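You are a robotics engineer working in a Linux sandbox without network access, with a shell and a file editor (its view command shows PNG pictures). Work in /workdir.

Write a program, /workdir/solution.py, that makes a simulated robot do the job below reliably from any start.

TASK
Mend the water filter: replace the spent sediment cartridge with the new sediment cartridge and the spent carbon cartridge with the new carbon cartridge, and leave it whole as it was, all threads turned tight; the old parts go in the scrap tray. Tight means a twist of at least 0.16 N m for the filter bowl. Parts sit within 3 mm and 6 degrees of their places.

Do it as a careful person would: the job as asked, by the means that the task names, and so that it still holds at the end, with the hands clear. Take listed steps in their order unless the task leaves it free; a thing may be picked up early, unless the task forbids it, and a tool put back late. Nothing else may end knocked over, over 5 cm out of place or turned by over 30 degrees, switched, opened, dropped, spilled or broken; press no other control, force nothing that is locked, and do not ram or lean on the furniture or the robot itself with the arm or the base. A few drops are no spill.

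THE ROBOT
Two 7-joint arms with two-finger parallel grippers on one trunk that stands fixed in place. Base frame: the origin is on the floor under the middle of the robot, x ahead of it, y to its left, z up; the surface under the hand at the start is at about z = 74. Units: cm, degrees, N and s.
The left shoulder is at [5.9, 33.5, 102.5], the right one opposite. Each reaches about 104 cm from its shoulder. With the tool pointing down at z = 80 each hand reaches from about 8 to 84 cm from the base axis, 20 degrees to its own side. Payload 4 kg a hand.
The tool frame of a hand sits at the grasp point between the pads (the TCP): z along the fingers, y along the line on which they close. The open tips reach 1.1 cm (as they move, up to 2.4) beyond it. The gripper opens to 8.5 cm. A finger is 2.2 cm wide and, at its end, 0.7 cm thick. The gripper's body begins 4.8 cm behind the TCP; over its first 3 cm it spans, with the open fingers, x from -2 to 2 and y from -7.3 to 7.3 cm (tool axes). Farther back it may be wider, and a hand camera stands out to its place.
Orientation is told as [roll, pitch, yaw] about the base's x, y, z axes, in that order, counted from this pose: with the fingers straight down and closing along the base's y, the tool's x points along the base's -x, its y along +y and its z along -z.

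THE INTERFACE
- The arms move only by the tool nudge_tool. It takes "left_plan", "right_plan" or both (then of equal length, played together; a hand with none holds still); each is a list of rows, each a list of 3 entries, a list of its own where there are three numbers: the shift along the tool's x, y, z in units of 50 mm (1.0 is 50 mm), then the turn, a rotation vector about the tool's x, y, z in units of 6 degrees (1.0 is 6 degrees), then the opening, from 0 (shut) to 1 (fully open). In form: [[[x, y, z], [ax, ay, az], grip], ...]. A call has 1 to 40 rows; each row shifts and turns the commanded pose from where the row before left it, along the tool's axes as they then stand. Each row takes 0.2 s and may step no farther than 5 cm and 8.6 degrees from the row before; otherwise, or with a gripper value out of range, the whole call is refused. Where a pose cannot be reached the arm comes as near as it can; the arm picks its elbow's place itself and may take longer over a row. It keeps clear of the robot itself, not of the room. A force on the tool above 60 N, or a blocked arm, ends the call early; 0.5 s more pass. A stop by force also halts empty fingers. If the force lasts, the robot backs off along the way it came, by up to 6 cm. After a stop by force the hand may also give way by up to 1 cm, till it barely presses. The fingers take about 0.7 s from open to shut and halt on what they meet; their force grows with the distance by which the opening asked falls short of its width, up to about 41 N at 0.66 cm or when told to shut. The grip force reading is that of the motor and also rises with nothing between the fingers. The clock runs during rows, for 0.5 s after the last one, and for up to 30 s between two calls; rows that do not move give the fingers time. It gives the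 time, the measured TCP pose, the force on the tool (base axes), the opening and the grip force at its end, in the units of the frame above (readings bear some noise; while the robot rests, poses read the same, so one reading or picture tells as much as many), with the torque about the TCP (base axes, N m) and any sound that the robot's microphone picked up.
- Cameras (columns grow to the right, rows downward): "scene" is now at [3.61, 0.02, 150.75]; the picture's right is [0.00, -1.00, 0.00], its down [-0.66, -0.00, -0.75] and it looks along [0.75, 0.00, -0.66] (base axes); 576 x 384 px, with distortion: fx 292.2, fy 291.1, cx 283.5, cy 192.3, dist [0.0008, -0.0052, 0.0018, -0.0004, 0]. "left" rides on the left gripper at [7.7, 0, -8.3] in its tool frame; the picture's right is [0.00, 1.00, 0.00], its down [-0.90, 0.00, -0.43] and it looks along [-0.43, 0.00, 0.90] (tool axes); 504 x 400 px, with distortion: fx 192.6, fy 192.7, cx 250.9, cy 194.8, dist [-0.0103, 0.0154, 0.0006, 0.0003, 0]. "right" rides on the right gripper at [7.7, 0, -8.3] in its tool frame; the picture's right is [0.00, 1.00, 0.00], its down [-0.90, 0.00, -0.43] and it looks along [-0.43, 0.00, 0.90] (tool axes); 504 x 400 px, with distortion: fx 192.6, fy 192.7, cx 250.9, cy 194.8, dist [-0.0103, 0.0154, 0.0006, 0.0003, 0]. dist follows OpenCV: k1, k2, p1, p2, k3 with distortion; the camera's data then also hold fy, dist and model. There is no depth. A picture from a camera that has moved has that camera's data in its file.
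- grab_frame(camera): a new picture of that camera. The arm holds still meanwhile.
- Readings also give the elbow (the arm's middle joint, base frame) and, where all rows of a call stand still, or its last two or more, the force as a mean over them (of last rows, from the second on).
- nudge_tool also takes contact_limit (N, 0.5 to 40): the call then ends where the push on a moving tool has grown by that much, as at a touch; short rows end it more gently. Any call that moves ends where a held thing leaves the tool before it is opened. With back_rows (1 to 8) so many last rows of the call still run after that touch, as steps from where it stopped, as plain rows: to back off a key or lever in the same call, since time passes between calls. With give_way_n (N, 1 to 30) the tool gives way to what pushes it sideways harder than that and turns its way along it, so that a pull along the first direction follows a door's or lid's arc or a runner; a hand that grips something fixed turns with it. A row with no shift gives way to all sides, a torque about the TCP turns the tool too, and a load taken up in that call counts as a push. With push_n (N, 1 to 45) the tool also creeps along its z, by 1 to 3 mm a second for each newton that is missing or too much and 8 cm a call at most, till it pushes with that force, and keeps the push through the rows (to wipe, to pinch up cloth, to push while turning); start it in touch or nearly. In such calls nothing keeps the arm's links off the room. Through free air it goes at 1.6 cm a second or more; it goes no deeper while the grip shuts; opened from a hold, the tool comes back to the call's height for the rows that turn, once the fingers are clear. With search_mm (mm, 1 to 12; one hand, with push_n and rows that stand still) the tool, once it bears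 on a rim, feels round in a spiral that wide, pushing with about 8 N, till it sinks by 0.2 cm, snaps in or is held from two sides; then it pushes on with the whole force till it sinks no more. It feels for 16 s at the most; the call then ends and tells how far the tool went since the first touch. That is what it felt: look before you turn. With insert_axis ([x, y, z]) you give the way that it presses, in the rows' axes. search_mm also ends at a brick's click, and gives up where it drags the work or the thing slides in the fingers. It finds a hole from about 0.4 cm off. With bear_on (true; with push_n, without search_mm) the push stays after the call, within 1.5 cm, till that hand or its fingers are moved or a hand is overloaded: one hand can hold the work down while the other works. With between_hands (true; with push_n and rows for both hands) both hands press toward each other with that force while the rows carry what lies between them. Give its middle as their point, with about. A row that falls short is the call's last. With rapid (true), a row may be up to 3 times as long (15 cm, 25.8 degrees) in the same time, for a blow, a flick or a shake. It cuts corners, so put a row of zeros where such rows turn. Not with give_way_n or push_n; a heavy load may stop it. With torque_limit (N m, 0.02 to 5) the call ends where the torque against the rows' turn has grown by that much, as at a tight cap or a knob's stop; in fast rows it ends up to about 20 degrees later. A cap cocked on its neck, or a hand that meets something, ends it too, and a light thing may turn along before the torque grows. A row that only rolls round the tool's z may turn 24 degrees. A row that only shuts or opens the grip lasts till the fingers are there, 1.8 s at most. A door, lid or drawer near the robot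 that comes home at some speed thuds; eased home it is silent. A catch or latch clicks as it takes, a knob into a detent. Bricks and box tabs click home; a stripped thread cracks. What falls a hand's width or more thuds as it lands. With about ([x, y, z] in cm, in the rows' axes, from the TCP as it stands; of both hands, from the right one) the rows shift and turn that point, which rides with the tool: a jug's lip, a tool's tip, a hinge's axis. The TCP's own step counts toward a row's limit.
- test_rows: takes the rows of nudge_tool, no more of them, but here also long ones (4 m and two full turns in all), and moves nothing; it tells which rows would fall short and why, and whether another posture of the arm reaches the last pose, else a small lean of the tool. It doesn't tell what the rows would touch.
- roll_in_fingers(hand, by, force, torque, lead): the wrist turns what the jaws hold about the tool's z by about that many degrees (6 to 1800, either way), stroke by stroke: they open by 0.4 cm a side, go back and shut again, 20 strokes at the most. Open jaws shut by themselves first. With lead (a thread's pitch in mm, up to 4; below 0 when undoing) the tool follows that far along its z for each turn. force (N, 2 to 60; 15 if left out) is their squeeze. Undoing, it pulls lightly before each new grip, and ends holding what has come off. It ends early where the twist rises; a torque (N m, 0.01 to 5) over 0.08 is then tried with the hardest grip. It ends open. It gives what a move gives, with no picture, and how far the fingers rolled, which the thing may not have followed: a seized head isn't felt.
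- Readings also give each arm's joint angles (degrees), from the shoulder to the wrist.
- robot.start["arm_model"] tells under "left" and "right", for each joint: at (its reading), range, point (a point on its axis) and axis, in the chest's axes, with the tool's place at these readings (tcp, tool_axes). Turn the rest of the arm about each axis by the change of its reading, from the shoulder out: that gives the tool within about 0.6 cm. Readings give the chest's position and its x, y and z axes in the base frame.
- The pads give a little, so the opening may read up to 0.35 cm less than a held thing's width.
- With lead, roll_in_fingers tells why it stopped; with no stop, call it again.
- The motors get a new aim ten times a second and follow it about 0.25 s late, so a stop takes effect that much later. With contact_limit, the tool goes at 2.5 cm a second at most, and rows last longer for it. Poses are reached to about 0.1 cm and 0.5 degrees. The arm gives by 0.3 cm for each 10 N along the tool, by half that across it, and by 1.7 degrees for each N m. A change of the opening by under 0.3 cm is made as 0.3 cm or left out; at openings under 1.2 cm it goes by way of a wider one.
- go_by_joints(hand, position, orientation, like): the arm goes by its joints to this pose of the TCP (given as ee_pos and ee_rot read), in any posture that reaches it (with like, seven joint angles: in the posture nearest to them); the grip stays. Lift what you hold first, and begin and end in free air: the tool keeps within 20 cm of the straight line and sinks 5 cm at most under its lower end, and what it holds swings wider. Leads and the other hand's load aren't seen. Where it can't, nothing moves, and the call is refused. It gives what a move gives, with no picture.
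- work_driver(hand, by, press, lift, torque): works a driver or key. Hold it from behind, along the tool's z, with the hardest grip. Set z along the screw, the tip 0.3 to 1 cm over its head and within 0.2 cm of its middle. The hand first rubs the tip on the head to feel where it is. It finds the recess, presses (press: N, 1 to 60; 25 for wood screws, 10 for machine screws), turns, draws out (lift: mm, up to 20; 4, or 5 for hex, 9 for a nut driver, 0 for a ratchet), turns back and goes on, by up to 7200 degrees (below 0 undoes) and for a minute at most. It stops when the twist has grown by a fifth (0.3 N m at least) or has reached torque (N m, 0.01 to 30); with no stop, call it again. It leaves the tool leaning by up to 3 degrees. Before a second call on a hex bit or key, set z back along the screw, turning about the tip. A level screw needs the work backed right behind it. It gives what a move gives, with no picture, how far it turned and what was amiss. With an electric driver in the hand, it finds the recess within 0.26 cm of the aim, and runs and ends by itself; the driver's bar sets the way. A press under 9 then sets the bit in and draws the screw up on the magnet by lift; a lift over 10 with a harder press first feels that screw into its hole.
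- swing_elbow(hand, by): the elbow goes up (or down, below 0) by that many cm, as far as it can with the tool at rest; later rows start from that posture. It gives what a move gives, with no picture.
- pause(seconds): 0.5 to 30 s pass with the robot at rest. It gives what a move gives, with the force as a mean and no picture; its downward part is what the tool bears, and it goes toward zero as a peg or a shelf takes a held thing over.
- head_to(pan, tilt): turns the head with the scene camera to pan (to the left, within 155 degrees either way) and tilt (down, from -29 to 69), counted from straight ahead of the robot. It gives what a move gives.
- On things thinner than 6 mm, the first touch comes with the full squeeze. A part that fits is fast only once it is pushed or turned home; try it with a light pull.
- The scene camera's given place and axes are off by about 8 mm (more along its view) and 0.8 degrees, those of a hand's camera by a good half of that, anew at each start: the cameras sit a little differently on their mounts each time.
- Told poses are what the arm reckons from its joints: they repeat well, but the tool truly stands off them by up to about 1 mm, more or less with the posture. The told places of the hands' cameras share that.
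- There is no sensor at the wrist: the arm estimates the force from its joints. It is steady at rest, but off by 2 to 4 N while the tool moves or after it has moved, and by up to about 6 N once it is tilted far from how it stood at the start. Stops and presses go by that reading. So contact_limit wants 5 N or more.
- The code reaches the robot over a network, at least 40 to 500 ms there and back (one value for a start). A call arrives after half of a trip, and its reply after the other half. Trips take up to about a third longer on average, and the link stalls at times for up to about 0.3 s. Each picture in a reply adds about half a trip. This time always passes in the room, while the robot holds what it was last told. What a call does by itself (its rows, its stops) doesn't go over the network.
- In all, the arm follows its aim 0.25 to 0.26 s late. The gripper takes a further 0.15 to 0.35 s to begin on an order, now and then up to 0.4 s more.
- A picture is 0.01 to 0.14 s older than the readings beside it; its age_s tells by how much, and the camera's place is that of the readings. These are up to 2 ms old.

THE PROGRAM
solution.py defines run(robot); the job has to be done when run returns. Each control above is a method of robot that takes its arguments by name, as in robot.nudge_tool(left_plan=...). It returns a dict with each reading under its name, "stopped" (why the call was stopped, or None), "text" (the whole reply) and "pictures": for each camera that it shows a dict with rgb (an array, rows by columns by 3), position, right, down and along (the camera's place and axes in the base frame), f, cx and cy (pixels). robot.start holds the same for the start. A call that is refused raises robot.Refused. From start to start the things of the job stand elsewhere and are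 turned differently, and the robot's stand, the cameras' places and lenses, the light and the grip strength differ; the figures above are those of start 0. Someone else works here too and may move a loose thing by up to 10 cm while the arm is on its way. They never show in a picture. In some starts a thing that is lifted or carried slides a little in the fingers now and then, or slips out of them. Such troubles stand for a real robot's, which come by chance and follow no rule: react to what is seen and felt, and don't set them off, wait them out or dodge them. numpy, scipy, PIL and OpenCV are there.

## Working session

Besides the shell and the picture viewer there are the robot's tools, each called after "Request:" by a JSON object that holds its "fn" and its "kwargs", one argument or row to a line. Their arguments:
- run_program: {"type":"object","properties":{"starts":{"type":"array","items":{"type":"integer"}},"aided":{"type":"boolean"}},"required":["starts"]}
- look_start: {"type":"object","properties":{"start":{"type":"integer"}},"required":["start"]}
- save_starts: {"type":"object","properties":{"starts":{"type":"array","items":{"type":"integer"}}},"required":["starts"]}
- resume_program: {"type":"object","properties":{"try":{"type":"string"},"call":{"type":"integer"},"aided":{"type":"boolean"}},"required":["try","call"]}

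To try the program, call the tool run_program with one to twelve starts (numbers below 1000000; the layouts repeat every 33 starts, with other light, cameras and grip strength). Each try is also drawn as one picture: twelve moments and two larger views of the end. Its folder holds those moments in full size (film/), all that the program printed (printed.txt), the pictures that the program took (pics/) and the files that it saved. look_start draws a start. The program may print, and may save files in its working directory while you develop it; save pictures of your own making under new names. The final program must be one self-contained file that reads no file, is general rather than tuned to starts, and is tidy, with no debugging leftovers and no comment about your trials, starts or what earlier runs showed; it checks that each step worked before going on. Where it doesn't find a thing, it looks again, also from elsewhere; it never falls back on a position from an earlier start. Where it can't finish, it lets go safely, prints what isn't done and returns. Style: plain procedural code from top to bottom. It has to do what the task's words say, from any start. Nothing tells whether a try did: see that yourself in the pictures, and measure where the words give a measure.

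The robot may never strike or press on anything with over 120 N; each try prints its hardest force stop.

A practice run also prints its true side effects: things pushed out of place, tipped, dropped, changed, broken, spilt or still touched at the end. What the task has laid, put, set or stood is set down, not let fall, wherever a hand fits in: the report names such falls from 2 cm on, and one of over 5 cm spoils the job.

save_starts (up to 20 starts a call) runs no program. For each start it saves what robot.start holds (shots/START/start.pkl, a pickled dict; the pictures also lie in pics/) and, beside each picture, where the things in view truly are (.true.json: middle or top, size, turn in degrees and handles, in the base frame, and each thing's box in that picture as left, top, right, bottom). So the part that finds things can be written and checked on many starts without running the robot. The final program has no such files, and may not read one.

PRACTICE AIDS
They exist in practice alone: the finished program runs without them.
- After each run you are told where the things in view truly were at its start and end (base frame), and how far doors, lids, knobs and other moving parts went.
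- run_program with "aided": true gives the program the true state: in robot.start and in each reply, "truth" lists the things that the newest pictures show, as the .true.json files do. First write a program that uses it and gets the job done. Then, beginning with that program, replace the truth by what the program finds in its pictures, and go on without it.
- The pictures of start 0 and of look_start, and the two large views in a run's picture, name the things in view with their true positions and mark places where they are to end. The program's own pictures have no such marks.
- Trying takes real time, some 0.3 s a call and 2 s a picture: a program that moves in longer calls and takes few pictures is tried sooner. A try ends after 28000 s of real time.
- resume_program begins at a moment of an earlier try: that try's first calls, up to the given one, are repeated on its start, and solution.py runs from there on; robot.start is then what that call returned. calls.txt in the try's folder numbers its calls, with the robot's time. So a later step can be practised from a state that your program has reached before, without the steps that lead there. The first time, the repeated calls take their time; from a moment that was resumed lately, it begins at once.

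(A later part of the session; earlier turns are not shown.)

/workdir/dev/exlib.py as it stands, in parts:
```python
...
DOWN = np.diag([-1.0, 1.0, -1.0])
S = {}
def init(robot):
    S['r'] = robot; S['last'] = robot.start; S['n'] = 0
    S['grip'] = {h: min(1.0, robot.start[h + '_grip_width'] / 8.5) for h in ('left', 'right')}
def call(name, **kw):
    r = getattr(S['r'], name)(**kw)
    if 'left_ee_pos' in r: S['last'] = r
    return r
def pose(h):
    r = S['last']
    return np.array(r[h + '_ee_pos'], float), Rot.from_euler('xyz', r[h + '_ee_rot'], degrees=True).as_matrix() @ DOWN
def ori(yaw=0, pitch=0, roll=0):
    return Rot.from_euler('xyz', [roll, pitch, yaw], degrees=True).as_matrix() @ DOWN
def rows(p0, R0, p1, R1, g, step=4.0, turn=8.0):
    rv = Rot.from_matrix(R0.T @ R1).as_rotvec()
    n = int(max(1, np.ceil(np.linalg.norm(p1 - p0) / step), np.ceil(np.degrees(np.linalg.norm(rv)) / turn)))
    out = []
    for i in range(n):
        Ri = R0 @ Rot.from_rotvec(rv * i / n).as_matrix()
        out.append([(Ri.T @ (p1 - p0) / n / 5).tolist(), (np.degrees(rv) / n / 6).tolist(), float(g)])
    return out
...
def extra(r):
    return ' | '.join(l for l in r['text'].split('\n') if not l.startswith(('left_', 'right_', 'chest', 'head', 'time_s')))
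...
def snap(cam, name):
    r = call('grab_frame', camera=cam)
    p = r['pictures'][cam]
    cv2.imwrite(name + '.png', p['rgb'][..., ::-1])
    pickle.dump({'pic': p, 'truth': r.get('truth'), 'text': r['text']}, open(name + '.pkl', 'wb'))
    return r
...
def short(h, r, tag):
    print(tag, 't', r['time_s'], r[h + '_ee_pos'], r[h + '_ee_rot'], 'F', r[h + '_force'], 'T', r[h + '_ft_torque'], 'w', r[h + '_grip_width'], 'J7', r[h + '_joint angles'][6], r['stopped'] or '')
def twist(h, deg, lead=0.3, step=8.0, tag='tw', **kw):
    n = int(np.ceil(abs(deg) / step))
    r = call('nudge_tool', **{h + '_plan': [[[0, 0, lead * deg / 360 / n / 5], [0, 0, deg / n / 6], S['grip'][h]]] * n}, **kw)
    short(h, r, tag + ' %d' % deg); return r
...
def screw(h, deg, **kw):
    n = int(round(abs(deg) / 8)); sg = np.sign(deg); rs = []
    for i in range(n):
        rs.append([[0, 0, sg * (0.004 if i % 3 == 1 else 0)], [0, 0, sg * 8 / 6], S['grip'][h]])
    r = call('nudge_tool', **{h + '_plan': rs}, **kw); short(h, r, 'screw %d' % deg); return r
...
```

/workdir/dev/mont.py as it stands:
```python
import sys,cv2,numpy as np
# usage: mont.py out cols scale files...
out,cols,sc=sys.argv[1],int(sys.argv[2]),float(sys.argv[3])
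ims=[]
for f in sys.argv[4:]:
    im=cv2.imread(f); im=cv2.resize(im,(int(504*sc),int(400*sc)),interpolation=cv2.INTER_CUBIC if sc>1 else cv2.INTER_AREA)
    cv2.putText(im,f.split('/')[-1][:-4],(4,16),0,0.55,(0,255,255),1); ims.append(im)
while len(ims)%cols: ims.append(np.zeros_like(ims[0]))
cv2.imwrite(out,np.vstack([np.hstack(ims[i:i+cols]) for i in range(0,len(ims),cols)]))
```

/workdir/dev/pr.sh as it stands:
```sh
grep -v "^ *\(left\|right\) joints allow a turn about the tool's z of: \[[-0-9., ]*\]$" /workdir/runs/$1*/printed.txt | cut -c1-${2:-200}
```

```bash
cd /workdir; bash dev/pr.sh 007 250 | grep -v "^ *$" | grep -v ^grip
```

```text
down t 143.7 [61.85, 11.83, 86.06] [0.0, 0.1, -60.3] F [0.3, 1.5, -0.4] T [-0.34, 0.12, 0.09] w 4.16 J7 -152.0 
screw 288 t 151.7 [61.82, 11.86, 85.86] [0.1, 0.0, 11.6] F [-0.2, 1.3, -1.1] T [-0.06, 0.08, 0.21] w 4.16 J7 112.1 
    [('man', [62.4, 6.3, 77.1], -84.0, 0), ('bow', [61.8, 11.8, 84.1], 56.0, 0)]
roll t 215.5 [61.82, 11.84, 85.33] [0.2, 0.2, -29.1] F [1.0, 1.4, 0.8] T [-0.24, 0.28, 0.07] w 6.16 J7 163.3 
fingers rolled: 760.0 | strokes: 5
    [('man', [62.4, 6.3, 77.1], -84.0, 0), ('bow', [61.8, 11.8, 83.5], 15.0, 0)]
roll t 240.8 [61.83, 11.86, 85.43] [-0.2, 0.4, 164.4] F [1.6, 1.0, -0.8] T [-0.11, 0.35, 0.23] w 6.16 J7 -6.8 the twist at the wrist rose to the torque asked for
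fingers rolled: 31.0 | strokes: 2 | stopped: the twist at the wrist rose to the torque asked for
    [('man', [62.4, 6.3, 77.1], -84.0, 0), ('bow', [61.8, 11.8, 83.5], -30.0, 0)]
real 175.78497052192688
+2 t 244.7 [61.83, 11.86, 85.43] [-0.1, 0.3, 163.4] F [1.0, 0.7, -0.4] T [-0.07, 0.37, 0.7] w 4.16 J7 -6.0 
      Tz [0.69, 0.67, 0.65, 0.66] 0.64
+2 t 254.2 [61.8, 11.87, 85.43] [-0.1, 0.4, 162.3] F [0.0, 0.9, -0.6] T [-0.17, 0.13, 1.4] w 4.16 J7 -5.0 
      Tz [1.43, 1.41, 1.37, 1.31] 1.25
    [('man', [62.4, 6.3, 77.1], -84.0, 0), ('bow', [61.8, 11.8, 83.5], -31.0, 0)]
+2 t 264.2 [61.86, 11.85, 85.43] [-0.1, 0.4, 160.3] F [0.8, 0.6, -0.6] T [0.01, 0.18, 1.12] w 4.2 J7 -3.3 
      Tz [1.12, 1.15, 1.08, 1.15] 1.02
+2 t 273.8 [61.87, 11.85, 85.43] [-0.1, 0.5, 158.9] F [0.6, 0.1, -0.4] T [-0.06, 0.09, 1.35] w 4.24 J7 -2.0 
      Tz [1.35, 1.37, 1.35, 1.32] 1.31
    [('man', [62.4, 6.3, 77.1], -84.0, 0), ('bow', [61.8, 11.8, 83.5], -31.0, 0)]
+2 t 283.9 [61.81, 11.87, 85.42] [-0.1, 0.4, 156.0] F [-1.4, 1.8, -0.5] T [-0.26, -0.11, 0.96] w 4.24 J7 0.4 
      Tz [0.89, 0.87, 0.95, 0.89] 0.88
+2 t 293.4 [61.79, 11.88, 85.42] [-0.1, 0.5, 154.0] F [-2.1, 1.8, -0.7] T [-0.13, -0.23, 1.03] w 4.28 J7 2.2 
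      Tz [0.97, 1.03, 1.03, 1.03] 0.94
    [('man', [62.4, 6.3, 77.1], -84.0, 0), ('bow', [61.8, 11.8, 83.5], -31.0, 0)]
+2 t 303.6 [61.74, 11.89, 85.42] [-0.1, 0.4, 151.9] F [-3.7, 1.8, -0.5] T [-0.08, -0.05, 0.77] w 4.28 J7 4.1 
      Tz [0.77, 0.8, 0.78, 0.76] 0.7
+2 t 313.1 [61.8, 11.87, 85.42] [-0.1, 0.3, 149.8] F [-1.6, 1.0, -0.3] T [-0.08, -0.01, 0.57] w 4.28 J7 5.9 
      Tz [0.59, 0.59, 0.6, 0.55] 0.62
    [('man', [62.4, 6.3, 77.1], -84.0, 0), ('bow', [61.8, 11.8, 83.5], -31.0, 0)]
+2 t 323.2 [61.77, 11.89, 85.42] [-0.2, 0.1, 147.3] F [-3.1, 1.2, 0.8] T [0.01, -0.03, 0.75] w 4.28 J7 8.0 
      Tz [0.74, 0.73, 0.74, 0.72] 0.65
+2 t 332.8 [61.79, 11.87, 85.42] [-0.2, 0.3, 145.3] F [-1.6, 0.5, 0.1] T [-0.09, 0.1, 0.62] w 4.28 J7 9.7 
      Tz [0.64, 0.63, 0.59, 0.6] 0.58
    [('man', [62.4, 6.3, 77.1], -84.0, 0), ('bow', [61.8, 11.8, 83.5], -31.0, 0)]
+2 t 342.9 [61.75, 11.91, 85.43] [-0.2, 0.4, 143.5] F [-2.4, 1.7, 0.9] T [0.06, -0.06, 0.73] w 4.28 J7 11.3 
      Tz [0.72, 0.71, 0.67, 0.63] 0.64
+2 t 352.4 [61.81, 11.86, 85.43] [-0.2, 0.4, 141.2] F [-2.5, 1.6, -0.6] T [-0.25, -0.01, 0.66] w 4.24 J7 13.3 
      Tz [0.68, 0.66, 0.68, 0.65] 0.61
    [('man', [62.4, 6.3, 77.1], -84.0, 0), ('bow', [61.8, 11.8, 83.5], -31.0, 0)]
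+2 t 362.4 [61.76, 11.89, 85.43] [-0.3, 0.3, 139.2] F [-2.6, 1.9, -1.1] T [-0.21, -0.06, 0.56] w 4.24 J7 15.0 
      Tz [0.51, 0.54, 0.5, 0.5] 0.48
+2 t 371.9 [61.75, 11.95, 85.42] [-0.2, -0.1, 137.1] F [-4.0, 3.1, -1.7] T [-0.03, -0.01, 0.41] w 4.2 J7 16.9 
      Tz [0.4, 0.39, 0.36, 0.35] 0.31
    [('man', [62.4, 6.3, 77.1], -84.0, 0), ('bow', [61.8, 11.8, 83.5], -31.0, 0)]
      Tz [0.08, 0.07, 0.09, 0.07, 0.08, 0.08, 0.09, 0.08]
```

```bash
cd /workdir/dev
cat > kin.py <<'E'
def turn_about(axis, deg):
    return Rot.from_rotvec(np.asarray(axis, float) * np.radians(deg)).as_matrix()

def load_arm(start, hand):
    m = start['arm_model'][hand]
    axes = np.array(start['chest axes'], float).T
    origin = np.array(start['chest position'], float)
    ax = np.array(m['axis']) @ axes.T
    ax /= np.linalg.norm(ax, axis=1)[:, None]
    skew = np.array([[[0, -a[2], a[1]], [a[2], 0, -a[0]], [-a[1], a[0], 0]] for a in ax])
    return dict(at=np.array(m['at']), low=np.array(m['range'])[:, 0], high=np.array(m['range'])[:, 1], axis=ax, skew=skew, skew2=skew @ skew,
                point=np.array(m['point']) @ axes.T + origin, tcp=axes @ np.array(m['tcp']) + origin,
                tool=Rot.from_matrix(axes @ np.array(m['tool_axes']).T).as_matrix())

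def forward(arm, q):
    a = np.radians(q - arm['at'])
    steps = np.eye(3) + np.sin(a)[:, None, None] * arm['skew'] + (1 - np.cos(a))[:, None, None] * arm['skew2']
    R, t = np.eye(3), np.zeros(3)
    points, axes = np.zeros((7, 3)), np.zeros((7, 3))
    for i in range(7):
        points[i], axes[i] = R @ arm['point'][i] + t, R @ arm['axis'][i]
        R = R @ steps[i]
        t = points[i] - R @ arm['point'][i]
    return R @ arm['tcp'] + t, R @ arm['tool'], points, axes

def inverse(arm, p, R, q, margin=6.0, rounds=40):
    q = np.array(q, float)
    low, high = arm['low'] + margin, arm['high'] - margin
    for k in range(rounds):
        p1, R1, points, axes = forward(arm, q)
        err = np.r_[(p - p1) / 30, Rot.from_matrix(R @ R1.T).as_rotvec()]
        J = np.vstack([np.cross(axes, p1 - points).T / 30, axes.T])
        size = np.linalg.norm(err)
        if size < 2e-3 and k > rounds // 2: return q
        inv = J.T @ np.linalg.inv(J @ J.T + (1e-4 + 0.02 * size) * np.eye(6))
        rise = np.cross(axes, points[3] - points)[:, 2] / 40 * (np.arange(7) < 3)
        mid = (q - (low + high) / 2) / ((high - low) / 2)
        wish = (0.5 * rise - 0.25 * mid ** 7) * (k <= rounds // 2)
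        dq = inv @ err + wish - inv @ (J @ wish)
        q = np.clip(q + np.degrees(dq) * min(1, 0.5 / (np.abs(dq).max() + 1e-9)), low, high)
    return None

def tool_axes(lean, heading, spin):
    """Tool leaning by `lean` so that its fingers point towards `heading`; spin as the yaw of an upright tool."""
    side = [np.sin(np.radians(heading)), -np.cos(np.radians(heading)), 0]
    return turn_about(side, lean) @ turn_about([0, 0, 1], spin) @ DOWN
E
cat exlib.py kin.py > t.py; cat >> t.py <<'E'
import pickle,time
d=pickle.load(open('../shots/4/start.pkl','rb'))
for h,p in (('left',[53.5,9.4,86]),('right',[53.5,9.4,86]),('right',[60,-30,76.5])):
    arm=load_arm(d,h); q0=np.array(d[h+'_joint angles'])
    print(h,forward(arm,q0)[0].round(2),d[h+'_ee_pos'],q0)
    az=np.degrees(np.arctan2(p[1]-arm['point'][1][1],p[0]-6))
    for lean,dh,ds in ((0,0,0),(0,0,180),(25,0,0),(45,0,0),(45,0,180),(45,60,0),(45,60,180),(45,-60,0),(45,90,180),(45,-90,180),(70,0,180),(90,0,180)):
        R=tool_axes(lean,az+dh,az+dh+ds); t=time.time()
        q=inverse(arm,np.array(p,float),R,np.r_[q0[:6],0])
        print('  ',lean,dh,ds,R[:,2].round(2),None if q is None else (q.round(0),forward(arm,q)[2][3].round(0)),round(time.time()-t,3))
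E
python3 t.py
```

```text
left [ 43.1   16.2  109.95] [43.08, 16.17, 109.98] [ -3.2  16.4 -37.7  80.9  10.   86.  145.9]
   0 0 0 [ 0.  0. -1.] (array([  6.,  46., -37.,  83.,  29.,  61., 158.]), array([ 36.,  31., 132.])) 0.004
   0 0 180 [ 0.  0. -1.] (array([22., 40., -7., 84.,  6., 56., -4.]), array([ 31.,  23., 135.])) 0.004
   25 0 0 [ 0.38 -0.19 -0.91] (array([  5.,  34., -30., 112.,  54.,  20., 131.]), array([ 29.,  32., 138.])) 0.004
   45 0 0 [ 0.63 -0.32 -0.71] (array([  1.,  38., -34., 131., 151.,  34.,  38.]), array([ 31.,  33., 136.])) 0.004
   45 0 180 [ 0.63 -0.32 -0.71] (array([ 32.,  32.,   8., 132.,   9., -29.,  -9.]), array([ 25.,  22., 138.])) 0.004
   45 60 0 [ 0.59  0.39 -0.71] (array([ 47.,  42.,  -5., 103.,  67.,  54.,  45.]), array([ 26.,  13., 134.])) 0.004
   45 60 180 [ 0.59  0.39 -0.71] (array([  54.,   42.,    5.,  104.,   62.,   48., -132.]), array([ 23.,  11., 134.])) 0.004
   45 -60 0 [ 0.04 -0.71 -0.71] (array([ -2.,  43.,  -6., 103., -60.,  49., -49.]), array([ 34.,  34., 133.])) 0.004
   45 90 180 [ 0.32  0.63 -0.71] (array([  52.,   52.,    6.,   78.,   38.,   73., -130.]), array([ 27.,   7., 128.])) 0.004
   45 -90 180 [-0.32 -0.63 -0.71] (array([ -4.,  54., -15.,  77., -31.,  71., 126.]), array([ 40.,  36., 127.])) 0.004
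   70 0 180 [ 0.84 -0.43 -0.34] None 0.007
   90 0 180 [ 0.89 -0.45 -0.  ] None 0.007
right [ 49.03 -23.35 107.11] [49.05, -23.37, 107.13] [-26.7  31.8 -68.2  78.7  29.3  88.5 141.1]
   0 0 0 [ 0.  0. -1.] (array([  54.,   56.,   30.,   56.,  -26.,   74., -166.]), array([ 27.,  -5., 126.])) 0.004
   0 0 180 [ 0.  0. -1.] (array([ 38.,  54., -10.,  55.,   8.,  71.,  -4.]), array([ 33., -13., 127.])) 0.004
   25 0 0 [ 0.31  0.28 -0.91] (array([  58.,   42.,   27.,   92.,  -39.,   29., -148.]), array([ 21.,  -9., 134.])) 0.004
   45 0 0 [ 0.52  0.47 -0.71] (array([  24.,   42.,  -25.,  111.,  -38.,  -21., -133.]), array([ 32., -22., 134.])) 0.004
   45 0 180 [ 0.52  0.47 -0.71] (array([ 52.,  39.,  15., 112.,  27., -18., -31.]), array([ 23., -12., 135.])) 0.004
   45 60 0 [-0.15  0.69 -0.71] (array([ 15.,  52., -12.,  80., -48.,  50., -68.]), array([ 38., -25., 128.])) 0.004
   45 60 180 [-0.15  0.69 -0.71] (array([  6.,  56., -31.,  80., -29.,  43., 100.]), array([ 40., -30., 126.])) 0.004
   45 -60 0 [ 0.67 -0.22 -0.71] (array([58., 51., -6., 81., 62., 58., 61.]), array([ 24.,  -5., 129.])) 0.004
   45 90 180 [-0.47  0.52 -0.71] (array([ 16.,  68., -22.,  46., -23.,  82., 111.]), array([ 44., -23., 119.])) 0.004
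   45 -90 180 [ 0.47 -0.52 -0.71] (array([  62.,   65.,    3.,   48.,   40.,   85., -118.]), array([ 25.,   0., 120.])) 0.004
   70 0 180 [ 0.7   0.63 -0.34] (array([ 42.,  53.,   1., 125.,   1., -68.,  -1.]), array([ 31., -11., 128.])) 0.004
   90 0 180 [ 0.74  0.67 -0.  ] (array([  39.,   70.,   -2.,  122.,    2., -103.,    3.]), array([ 37.,  -8., 117.])) 0.004
right [ 49.03 -23.35 107.11] [49.05, -23.37, 107.13] [-26.7  31.8 -68.2  78.7  29.3  88.5 141.1]
   0 0 0 [ 0.  0. -1.] (array([-15.,  54., -32.,  85.,  34.,  50., 155.]), array([ 39., -42., 127.])) 0.004
   0 0 180 [ 0.  0. -1.] (array([ -3.,  50., -10.,  86.,  11.,  45.,  -8.]), array([ 38., -35., 130.])) 0.005
   25 0 0 [ 0.42  0.03 -0.91] (array([ -5.,  44., -12., 114., 104.,   7.,  80.]), array([ 35., -36., 133.])) 0.004
   45 0 0 [ 0.71  0.05 -0.71] (array([-17.,  54., -27., 129., 163.,  48.,  30.]), array([ 38., -43., 127.])) 0.004
   45 0 180 [ 0.71  0.05 -0.71] (array([  8.,  50.,   7., 130.,   6., -45.,  -8.]), array([ 38., -29., 130.])) 0.004
   45 60 0 [ 0.31  0.63 -0.71] (array([-30.,  56., -15., 101., -61.,  38., -40.]), array([ 36., -51., 126.])) 0.004
   45 60 180 [ 0.31  0.63 -0.71] (array([-48.,  66., -45., 100., -12.,  22., 100.]), array([ 31., -62., 120.])) 0.004
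   45 -60 0 [ 0.39 -0.59 -0.71] (array([ 25.,  54.,  -3., 102.,  75.,  49.,  33.]), array([ 37., -19., 127.])) 0.004
   45 90 180 [-0.05  0.71 -0.71] (array([-29.,  65., -20.,  74., -26.,  63., 128.]), array([ 39., -52., 120.])) 0.004
   45 -90 180 [ 0.05 -0.71 -0.71] (array([  28.,   62.,    6.,   76.,   40.,   66., -135.]), array([ 39., -16., 122.])) 0.004
   70 0 180 [ 0.94  0.06 -0.34] (array([  2.,  73.,  -0., 136.,   1., -99.,   1.]), array([ 46., -32., 115.])) 0.004
   90 0 180 [ 1.    0.06 -0.  ] None 0.007
```

```bash
cd /workdir/dev && cat > e6.py <<'E'
K = {}
def see(cam, name):
    r = snap(cam, name)
    for t in r['truth']: K[t['name'] + (str(t['centre'][1] > 4) if t['name'] == 'filter bowl' else '')] = t
    return r
def say(*names):
    print('    T', [(n[:14], K[n]['centre'], K[n]['yaw'], K[n]['tilt']) for n in names])
def mv(h, p, R=None, g=None, settle=0, tag='mv', **kw):
    p = np.array(p, float)
    for k in range(settle + 1):
        p0, R0 = pose(h)
        if R is None: R = R0
        if k and np.linalg.norm(p - p0) < 0.07: break
        if g is not None: S['grip'][h] = g
        r = call('nudge_tool', **{h + '_plan': rows(p0, R0, p, R, S['grip'][h], kw.pop('step', 4.0))}, **kw)
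    short(h, r, tag); x = [l for l in r['text'].split('\n') if 'sound' in l or 'reach' in l]
    if x: print(x)
    return r
def gj(h, p, R):
    arm = load_arm(S['r'].start, h)
    q0 = np.array(S['last'][h + '_joint angles'])
    q = inverse(arm, np.array(p, float), R, np.r_[q0[:4], 0, 50, 0])
    r = call('go_by_joints', hand=h, position=[float(x) for x in p], orientation=Rot.from_matrix(R @ DOWN).as_euler('xyz', degrees=True).tolist(), like=q.tolist())
    short(h, r, 'gj'); print('     want', q.round(0), 'got', r[h + '_joint angles'], extra(r)[:100])
def gr(h, g):
    S['grip'][h] = g
    r = call('nudge_tool', **{h + '_plan': [[[0, 0, 0], [0, 0, 0], g]]}); short(h, r, 'grip')
def run(robot):
    init(robot); h = 'left'; t0 = time.time()
    for t in robot.start['truth']: K[t['name']] = t
    s = np.array(K['spent sediment cartridge']['centre'][:2])
    mv('right', [40, -42, 100])
    for i, yaw in enumerate((150, 75, 0)):
        mv(h, [s[0], s[1] - 3, 94], ori(yaw)); see(h, 'c%d' % i)
    mv(h, [*s, 92], ori(0), g=0.72, settle=2); mv(h, [*s, 84.8], settle=1)
    for k in range(4):
        gr(h, 0); screw(h, -296)
        if k < 3: gr(h, 0.68); twist(h, 296, lead=0, step=24)
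    p, R = pose(h)
    mv(h, p + [0, 0, 9.5], step=2); see(h, 'c3')
    mv(h, [48, 27, 95], ori(-60)); mv(h, [48, 27, 81]); mv(h, [48, 27, 79], step=0.3, contact_limit=6); gr(h, 0.8); mv(h, [48, 27, 92]); see(h, 'c4')
    say('filter bowlTrue', 'spent sediment cartridge', 'filter manifold', 'scrap tray')
    R = tool_axes(45, -50, -50)
    g = np.array([*s, 85.0])
    gj(h, g - 8 * R[:, 2] + [0, 0, 3], R); see(h, 'c5')
    mv(h, g - 5 * R[:, 2], R, g=0.6); mv(h, g, R, settle=2); gr(h, 0); see(h, 'c6')
    mv(h, g + [0, 0, 2.5], step=0.5); mv(h, g + [0, 0, 9]); see(h, 'c7'); say('spent sediment cartridge', 'filter manifold')
    t = np.array(K['scrap tray']['centre'][:2])
    R = tool_axes(45, 0, 180)
    gj(h, [t[0] - 2, t[1], 92], R); see(h, 'c8'); say('spent sediment cartridge')
    mv(h, [t[0] - 2, t[1], 78.5], R); mv(h, [t[0] - 2, t[1], 75], R, step=0.3, contact_limit=6); see(h, 'c9'); say('spent sediment cartridge')
    gr(h, 0.55); mv(h, [t[0] - 4, t[1], 90]); see(h, 'c10'); say('spent sediment cartridge', 'scrap tray')
    gj(h, [s[0] + 5, s[1], 94], ori(0)); see(h, 'c11')
    mv(h, [s[0] + 4, s[1] + 2, 84], ori(20), g=1); see(h, 'c12')
    mv(h, [s[0] + 1, s[1] + 3, 83], ori(-30, -20)); see(h, 'c13')
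    mv(h, [48, 28, 98], ori(0))
    h = 'right'
    n = K['new sediment cartridge']; c = np.array(n['centre']); hd = n['yaw'] - 90
    a = np.array([np.cos(np.radians(hd)), np.sin(np.radians(hd)), 0])
    R = tool_axes(45, hd, hd + 180)
    g = c - 2 * a + [0, 0, 1.0]
    gj(h, g + [0, 0, 14], R); see(h, 'c14')
    mv(h, g + [0, 0, 6], R, g=0.6); see(h, 'c15'); mv(h, g, R, settle=2); gr(h, 0); see(h, 'c16'); say('new sediment cartridge')
    mv(h, g + [0, 0, 18], R)
    R = tool_axes(45, 70, 70)
    gj(h, [s[0], s[1], 92], R); see(h, 'c17'); say('new sediment cartridge', 'filter manifold')
    see('left', 'c18'); see('scene', 'c19')
    print('real', time.time() - t0)
    for i in range(40): print(' ' * 90)
E
cat exlib.py kin.py e6.py > ../solution.py
```

```text
(no output)
```

Request:
{"fn": "run_program", "kwargs": {
  "starts": [4],
  "aided": true
}}

```text
start 4: the program crashed; ended at 119 s after 51 calls; force stops 0; side effects: none; picture: runs/008_start4/film.png
truly, at the start (base frame, cm): filter manifold middle [54.0, 3.9, 77.1], turned -84.0 degrees; new sediment cartridge middle [58.9, -31.9, 75.5], turned 129.0 degrees; new carbon cartridge middle [68.2, -29.3, 78.5], turned 147.0 degrees; filter bowl middle [53.5, 9.4, 83.5], turned -84.0 degrees; filter bowl middle [54.5, -1.5, 83.5], turned -84.0 degrees; spent sediment cartridge middle [53.5, 9.4, 82.9], turned -84.0 degrees; spent carbon cartridge middle [54.5, -1.5, 82.9], turned -84.0 degrees; scrap top [67.8, 35.3, 74.4], turned -81.0 degrees; cartridge board middle [66.1, -20.0, 74.7], turned -78.0 degrees
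truly, at the end (base frame, cm): filter manifold middle [54.0, 3.9, 77.1], turned -84.0 degrees; new sediment cartridge middle [58.9, -31.9, 75.5], turned 129.0 degrees; new carbon cartridge middle [68.2, -29.3, 78.5], turned 147.0 degrees; filter bowl middle [48.0, 26.9, 78.9], turned 24.0 degrees; filter bowl middle [54.5, -1.5, 83.5], turned -84.0 degrees; spent sediment cartridge middle [67.8, 35.6, 75.9], turned 90.0 degrees; spent carbon cartridge middle [54.5, -1.5, 82.9], turned -84.0 degrees; scrap top [67.9, 35.3, 74.4], turned -81.0 degrees; scrap tray middle [67.9, 35.3, 75.7], turned -81.0 degrees; water filter leaflet middle [88.5, 2.0, 87.3], turned -97.0 degrees; cartridge board middle [66.1, -20.0, 74.7], turned -78.0 degrees
 -47.7] 
mv t 94.6 [51.31, 12.12, 88.57] [0.3, -45.1, -50.4] F [-0.2, -1.6, 0.5] T [0.14, 0.11, -0.01] w 5.07 J7 -26.2 
mv t 95.7 [53.53, 9.37, 84.98] [0.1, -45.0, -49.8] F [0.6, -1.0, -0.7] T [0.0, 0.08, -0.04] w 5.07 J7 -19.4 
grip t 97.1 [53.52, 9.38, 84.98] [0.1, -45.0, -49.8] F [0.7, -0.8, -0.6] T [0.01, 0.07, -0.07] w 2.93 J7 -19.3 
mv t 99.7 [53.48, 9.44, 87.39] [0.1, -45.0, -49.8] F [-0.2, -1.1, 0.7] T [0.23, 0.02, -0.11] w 2.93 J7 -25.4 
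mv t 100.9 [53.47, 9.44, 94.05] [0.1, -44.9, -49.8] F [-0.2, -0.7, -1.1] T [-0.03, -0.06, 0.01] w 2.93 J7 -53.1 
    T [('spent sediment', [53.5, 9.5, 92.0], -84.0, 0), ('filter manifol', [54.0, 3.9, 77.1], -84.0, 0)]
gj t 112.3 [65.76, 35.31, 91.99] [-0.1, 44.8, 179.9] F [-0.4, 1.0, -0.3] T [-0.16, -0.05, -0.24] w 2.93 J7 -6.0 
     want [ -5.  28.  -2. 117.  11. -10.  -8.] got [-5.5, 28.2, -2.5, 116.4, 9.4, -9.5, -6.0] 
    T [('spent sediment', [67.7, 35.3, 91.9], 91.0, 90)]
mv t 113.9 [65.81, 35.26, 78.46] [0.0, 45.3, 179.9] F [0.2, 1.5, 0.8] T [-0.17, 0.19, -0.18] w 2.93 J7 -3.7 
mv t 116.2 [65.87, 35.21, 76.89] [0.0, 45.2, 179.9] F [0.2, 1.3, 0.5] T [-0.16, 0.03, -0.2] w 2.93 J7 -4.9 stopped in row 9 (left hand): the force on the tool changed by as much as was asked; the commanded pose now lies on the row's line, as far along as the tool got
    T [('spent sediment', [67.8, 35.3, 76.8], 90.0, 90)]
grip t 117.8 [65.87, 35.21, 76.89] [0.0, 45.2, 179.9] F [0.7, 1.4, -0.2] T [-0.16, 0.01, -0.22] w 4.71 J7 -4.9 
mv t 119.1 [63.75, 35.36, 89.99] [0.0, 45.2, 179.9] F [1.4, 0.1, 0.2] T [-0.09, 0.24, -0.1] w 4.71 J7 -6.5 
    T [('spent sediment', [67.8, 35.6, 75.9], 90.0, 90), ('scrap tray', [67.9, 35.3, 75.7], -81.0, 0)]
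Traceback (most recent call last):
  File "solution.py", line 168, in run
    gj(h, [s[0] + 5, s[1], 94], ori(0)); see(h, 'c11')
    ~~^^^^^^^^^^^^^^^^^^^^^^^^^^^^^^^^^
  File "solution.py", line 138, in gj
    r = call('go_by_joints', hand=h, position=[float(x) for x in p], orientation=Rot.from_matrix(R @ DOWN).as_euler('xyz', degrees=True).tolist(), like=q.tolist())
                                                                                                                                                        ^^^^^^^^
AttributeError: 'NoneType' object has no attribute 'tolist'
```

```bash
cd /workdir; bash dev/pr.sh 008 220 | grep -v "^ *$" | sed 's/ T \[[-0-9., ]*\] w/ w/' | sed -n '20,200p'
```

```text
screw -296 t 76.2 [53.4, 9.4, 85.6] [0.3, 0.3, -63.8] F [-1.0, 0.2, 0.3] w 4.28 J7 -155.7 
mv t 77.9 [53.4, 9.43, 95.21] [0.2, 0.3, -63.9] F [-0.1, -0.1, -0.1] w 4.28 J7 -153.3 
mv t 80.3 [48.08, 26.84, 94.92] [0.1, -0.1, -59.9] F [0.0, -1.0, -1.1] w 4.28 J7 -137.3 
mv t 82.5 [47.9, 27.17, 81.03] [0.1, -0.1, -60.0] F [0.0, -1.2, 1.5] w 4.28 J7 -142.6 
mv t 84.3 [48.02, 27.0, 80.05] [0.1, -0.1, -60.0] F [-0.6, -0.1, 0.9] w 4.28 J7 -142.9 stopped in row 6 (left hand): the force on the tool changed by as much as was asked; the commanded pose now lies
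grip t 85.7 [48.02, 27.0, 80.05] [0.1, -0.1, -60.0] F [-0.3, 0.0, 0.7] w 6.88 J7 -142.9 
mv t 87.0 [47.98, 27.02, 91.96] [0.1, -0.1, -60.0] F [0.1, 0.5, 1.4] w 6.88 J7 -137.9 
    T [('filter bowlTru', [48.0, 26.9, 78.9], 24.0, 0), ('spent sediment', [53.4, 9.4, 82.9], -84.0, 0), ('filter manifol', [54.0, 3.9, 77.1], -84.0, 0), ('scrap tray', [67.8, 35.3, 75.7], -81.0, 0)]
gj t 93.3 [49.85, 13.72, 93.68] [-0.2, -44.8, -49.9] F [-0.8, -1.9, 1.3] w 6.88 J7 -47.7 
     want [ -6.  19. -13. 130. -96.  26. -46.] got [-5.0, 19.3, -11.9, 129.2, -95.1, 26.1, -47.7] 
mv t 94.6 [51.31, 12.12, 88.57] [0.3, -45.1, -50.4] F [-0.2, -1.6, 0.5] w 5.07 J7 -26.2 
mv t 95.7 [53.53, 9.37, 84.98] [0.1, -45.0, -49.8] F [0.6, -1.0, -0.7] w 5.07 J7 -19.4 
grip t 97.1 [53.52, 9.38, 84.98] [0.1, -45.0, -49.8] F [0.7, -0.8, -0.6] w 2.93 J7 -19.3 
mv t 99.7 [53.48, 9.44, 87.39] [0.1, -45.0, -49.8] F [-0.2, -1.1, 0.7] w 2.93 J7 -25.4 
mv t 100.9 [53.47, 9.44, 94.05] [0.1, -44.9, -49.8] F [-0.2, -0.7, -1.1] w 2.93 J7 -53.1 
    T [('spent sediment', [53.5, 9.5, 92.0], -84.0, 0), ('filter manifol', [54.0, 3.9, 77.1], -84.0, 0)]
gj t 112.3 [65.76, 35.31, 91.99] [-0.1, 44.8, 179.9] F [-0.4, 1.0, -0.3] w 2.93 J7 -6.0 
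     want [ -5.  28.  -2. 117.  11. -10.  -8.] got [-5.5, 28.2, -2.5, 116.4, 9.4, -9.5, -6.0] 
    T [('spent sediment', [67.7, 35.3, 91.9], 91.0, 90)]
mv t 113.9 [65.81, 35.26, 78.46] [0.0, 45.3, 179.9] F [0.2, 1.5, 0.8] w 2.93 J7 -3.7 
mv t 116.2 [65.87, 35.21, 76.89] [0.0, 45.2, 179.9] F [0.2, 1.3, 0.5] w 2.93 J7 -4.9 stopped in row 9 (left hand): the force on the tool changed by as much as was asked; the commanded pose now lies 
    T [('spent sediment', [67.8, 35.3, 76.8], 90.0, 90)]
grip t 117.8 [65.87, 35.21, 76.89] [0.0, 45.2, 179.9] F [0.7, 1.4, -0.2] w 4.71 J7 -4.9 
mv t 119.1 [63.75, 35.36, 89.99] [0.0, 45.2, 179.9] F [1.4, 0.1, 0.2] w 4.71 J7 -6.5 
    T [('spent sediment', [67.8, 35.6, 75.9], 90.0, 90), ('scrap tray', [67.9, 35.3, 75.7], -81.0, 0)]
Traceback (most recent call last):
  File "solution.py", line 168, in run
    gj(h, [s[0] + 5, s[1], 94], ori(0)); see(h, 'c11')
    ~~^^^^^^^^^^^^^^^^^^^^^^^^^^^^^^^^^
  File "solution.py", line 138, in gj
    r = call('go_by_joints', hand=h, position=[float(x) for x in p], orientation=Rot.from_matrix(R @ DOWN).as_euler('xyz', degrees=True).tolist(), like=q.tolist())
                                                                                                                                                        ^^^^^^^^
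AttributeError: 'NoneType' object has no attribute 'tolist'
```

```bash
cd /workdir/dev && python3 - <<'E'
s=open('e6.py').read()
s=s.replace("q = inverse(arm, np.array(p, float), R, np.r_[q0[:4], 0, 50, 0])","qs = [inverse(arm, np.array(p, float), R, np.r_[q0[:4], a, b, c]) for a, b in ((0, 50), (0, -40), (90, 40), (-90, 40)) for c in (-120, 0, 120)]\n    q = min([x for x in qs if x is not None], key=lambda x: np.abs(x - q0).max() + 0.3 * np.abs(x[[2, 4]]).sum())")
open('exlib2.py','w').write(s[:s.index('def run')])
body=s[s.index("    gj(h, [s[0] + 5, s[1], 94]"):s.index("    print('real'")]
open('e7.py','w').write("""def run(robot):
    init(robot); h = 'left'; t0 = time.time(); see('scene', 'x')
    s = np.array([53.45, 9.4])
"""+body+"""
    print('real', time.time() - t0)
    for i in range(40): print(' ' * 90)
""")
E
cat exlib.py kin.py exlib2.py e7.py > ../solution.py
```

```text
(no output)
```

Request:
{"fn": "resume_program", "kwargs": {
  "try": "runs/008_start4",
  "call": 51,
  "aided": true
}}

```text
start 4: the program ran to its end; ended at 150 s after 20 calls; force stops 0; side effects: none; picture: runs/009_start4/film.png
truly, at the start (base frame, cm): filter manifold middle [54.0, 3.9, 77.1], turned -84.0 degrees; new sediment cartridge middle [58.9, -31.9, 75.5], turned 129.0 degrees; new carbon cartridge middle [68.2, -29.3, 78.5], turned 147.0 degrees; filter bowl middle [53.5, 9.4, 83.5], turned -84.0 degrees; filter bowl middle [54.5, -1.5, 83.5], turned -84.0 degrees; spent sediment cartridge middle [53.5, 9.4, 82.9], turned -84.0 degrees; spent carbon cartridge middle [54.5, -1.5, 82.9], turned -84.0 degrees; scrap top [67.8, 35.3, 74.4], turned -81.0 degrees; cartridge board middle [66.1, -20.0, 74.7], turned -78.0 degrees
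truly, at the end (base frame, cm): filter manifold middle [54.0, 3.9, 77.1], turned -84.0 degrees; new sediment cartridge middle [54.0, -25.3, 75.5], turned -44.0 degrees; new carbon cartridge middle [68.2, -29.3, 78.5], turned 147.0 degrees; filter bowl middle [48.0, 26.9, 78.9], turned 24.0 degrees; filter bowl middle [54.5, -1.5, 83.5], turned -84.0 degrees; spent sediment cartridge middle [67.8, 35.6, 75.9], turned 90.0 degrees; spent carbon cartridge middle [54.5, -1.5, 82.9], turned -84.0 degrees; scrap top [67.9, 35.3, 74.4], turned -81.0 degrees; scrap tray middle [67.9, 35.3, 75.7], turned -81.0 degrees; water filter leaflet middle [88.5, 2.0, 87.3], turned -97.0 degrees; cartridge board middle [66.1, -20.0, 74.7], turned -78.0 degrees
```

```bash
cd /workdir; bash dev/pr.sh 009 220 | grep -v "^ *$" | sed 's/ T \[[-0-9., ]*\] w/ w/' | tail -19; tail -3 runs/009*/calls.txt; cd runs/009*; python3 ../../dev/mont.py /workdir/m1.png 3 1.1 c12.png c13.png c15.png c16.png c17.png ../008*/c6.png
```

```text
gj t 128.0 [58.45, 9.4, 94.01] [0.0, -0.2, 0.0] F [0.5, -0.4, -0.6] w 4.71 J7 148.4 
     want [ 16.  42. -16.  66.  11.  73. 149.] got [16.2, 41.9, -16.0, 66.3, 11.2, 73.1, 148.4] 
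mv t 129.3 [57.41, 11.42, 84.0] [0.2, 0.0, 20.0] F [0.4, -0.1, 0.6] w 8.51 J7 130.4 
mv t 131.4 [54.45, 12.36, 82.96] [-0.3, -20.0, -29.9] F [0.3, -0.2, 1.6] w 8.51 J7 158.8 
mv t 133.3 [47.91, 28.03, 98.01] [-0.2, -0.2, 0.2] F [-0.2, -0.5, 1.0] w 8.51 J7 160.1 
gj t 137.6 [57.38, -33.18, 90.51] [-0.5, 45.0, -141.4] F [-0.7, 2.0, -2.7] w 8.51 J7 91.5 
     want [-58.  41. -52. 118. -38.  10.  97.] got [-58.3, 42.2, -53.2, 117.7, -33.1, 10.0, 91.5] 
mv t 138.9 [57.31, -33.16, 82.5] [0.5, 45.1, -140.6] F [-0.6, 0.9, -2.7] w 5.11 J7 96.0 
mv t 140.1 [57.32, -33.2, 76.45] [0.0, 44.9, -140.9] F [-1.3, 1.1, -4.1] w 5.11 J7 101.0 
grip t 141.8 [57.34, -33.2, 76.48] [0.0, 44.8, -140.9] F [0.0, 1.4, -4.0] w 3.08 J7 100.9 
    T [('new sediment c', [58.9, -31.9, 75.5], 129.0, 90)]
mv t 143.5 [57.31, -33.18, 94.59] [0.2, 44.9, -140.9] F [-0.5, 1.3, -5.6] w 0.0 J7 90.4 stopped in row 5 (right hand): the held thing left the tool; the commanded pose is now the measured one
gj t 149.5 [53.43, 9.42, 92.05] [0.0, -45.1, 69.9] F [-1.9, 1.5, -4.7] w 0.0 J7 165.0 
     want [ -8.  54. -64. 101.  66.  18. 165.] got [-7.8, 53.5, -63.6, 100.8, 66.2, 17.8, 165.0] 
    T [('new sediment c', [54.0, -25.3, 75.5], -44.0, 90), ('filter manifol', [54.0, 3.9, 77.1], -84.0, 0)]
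real 32.24721026420593
69 149.6 s grab_frame
70 149.7 s grab_frame
71 149.9 s grab_frame
```

View /workdir/m1.png

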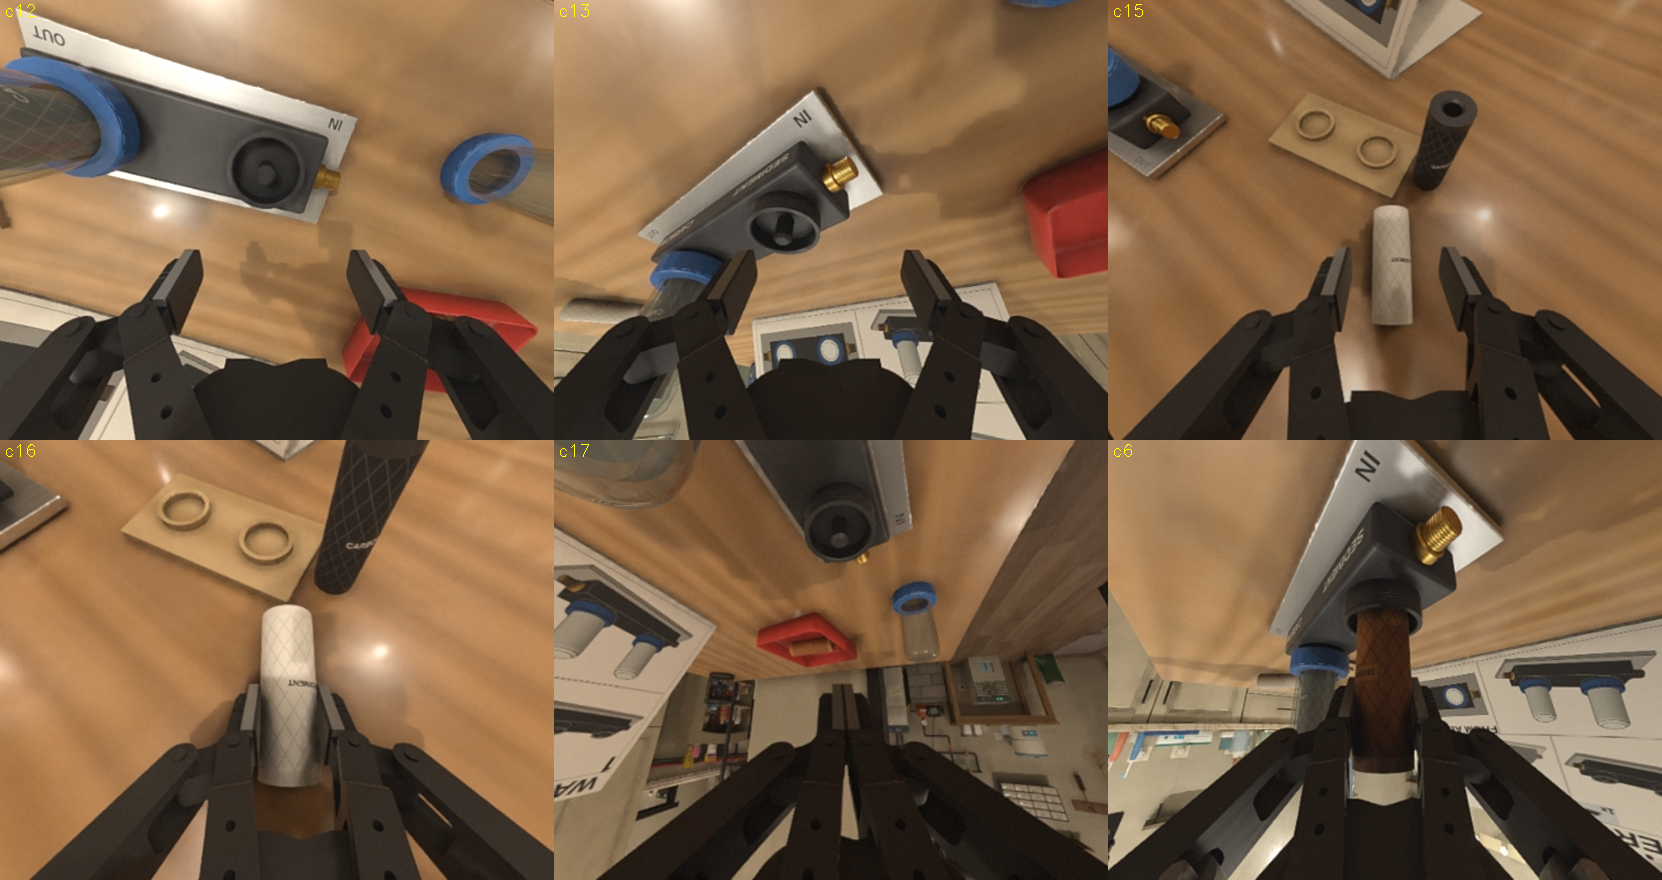

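```bash
cd /workdir/dev
cat > e8.py <<'E'
def run(robot):
    init(robot); h = 'right'; t0 = time.time(); see('scene', 'x')
    s = np.array([53.45, 9.4])
    n = K['new sediment cartridge']; c = np.array(n['centre']); hd = n['yaw'] + 90
    a = np.array([np.cos(np.radians(hd)), np.sin(np.radians(hd)), 0])
    R = tool_axes(45, hd, hd + 180)
    g = c - 2.5 * a + [0, 0, 1.15]
    mv(h, [50, 0, 98])
    gj(h, g + [0, 0, 14], R)
    mv(h, g + [0, 0, 6], R, g=0.6); see(h, 'f0'); mv(h, g, R, settle=2); gr(h, 0); see(h, 'f1'); say('new sediment cartridge')
    mv(h, g + [0, 0, 18], R)
    R = tool_axes(45, 30, 30)
    gj(h, [s[0], s[1], 94], R); see(h, 'f2'); say('new sediment cartridge', 'filter manifold')
    off = pose(h)[0] - K['new sediment cartridge']['centre']; print('off', off)
    for i, d in enumerate(([0, 0], [0.15, 0], [0, 0.15], [0.25, 0], [0, -0.35], [-0.5, 0])):
        p = np.array([s[0] + d[0], s[1] + d[1], 82.9]) + off
        mv(h, p + [0, 0, 2.6], R, settle=3); see(h, 'g%d' % i); say('new sediment cartridge')
        mv(h, p - [0, 0, 0.5], step=0.25, contact_limit=8); see(h, 'h%d' % i); say('new sediment cartridge', 'filter manifold')
        p0, R0 = pose(h); mv(h, p0 + [0, 0, 2.6])
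    print('real', time.time() - t0)
    for i in range(40): print(' ' * 90)
E
cat exlib.py kin.py exlib2.py e8.py > ../solution.py
```

```text
(no output)
```

Request:
{"fn": "resume_program", "kwargs": {
  "try": "runs/009_start4",
  "call": 71,
  "aided": true
}}

```text
start 4: the program ran to its end; ended at 210 s after 44 calls; force stops 0; side effects: none; picture: runs/010_start4/film.png
truly, at the start (base frame, cm): filter manifold middle [54.0, 3.9, 77.1], turned -84.0 degrees; new sediment cartridge middle [58.9, -31.9, 75.5], turned 129.0 degrees; new carbon cartridge middle [68.2, -29.3, 78.5], turned 147.0 degrees; filter bowl middle [53.5, 9.4, 83.5], turned -84.0 degrees; filter bowl middle [54.5, -1.5, 83.5], turned -84.0 degrees; spent sediment cartridge middle [53.5, 9.4, 82.9], turned -84.0 degrees; spent carbon cartridge middle [54.5, -1.5, 82.9], turned -84.0 degrees; scrap top [67.8, 35.3, 74.4], turned -81.0 degrees; cartridge board middle [66.1, -20.0, 74.7], turned -78.0 degrees
truly, at the end (base frame, cm): filter manifold middle [51.6, 8.6, 77.1], turned -90.0 degrees; new sediment cartridge middle [53.8, 7.9, 82.7], turned -30.0 degrees; new carbon cartridge middle [68.2, -29.3, 78.5], turned 147.0 degrees; filter bowl middle [48.0, 26.9, 78.9], turned 24.0 degrees; filter bowl middle [51.6, 3.1, 83.5], turned -90.0 degrees; spent sediment cartridge middle [67.8, 35.6, 75.9], turned 90.0 degrees; spent carbon cartridge middle [51.6, 3.1, 82.9], turned -90.0 degrees; scrap top [67.9, 35.3, 74.4], turned -81.0 degrees; scrap tray middle [67.9, 35.3, 75.7], turned -81.0 degrees; water filter leaflet middle [88.5, 2.0, 87.3], turned -97.0 degrees; cartridge board middle [66.1, -20.0, 74.7], turned -78.0 degrees
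```

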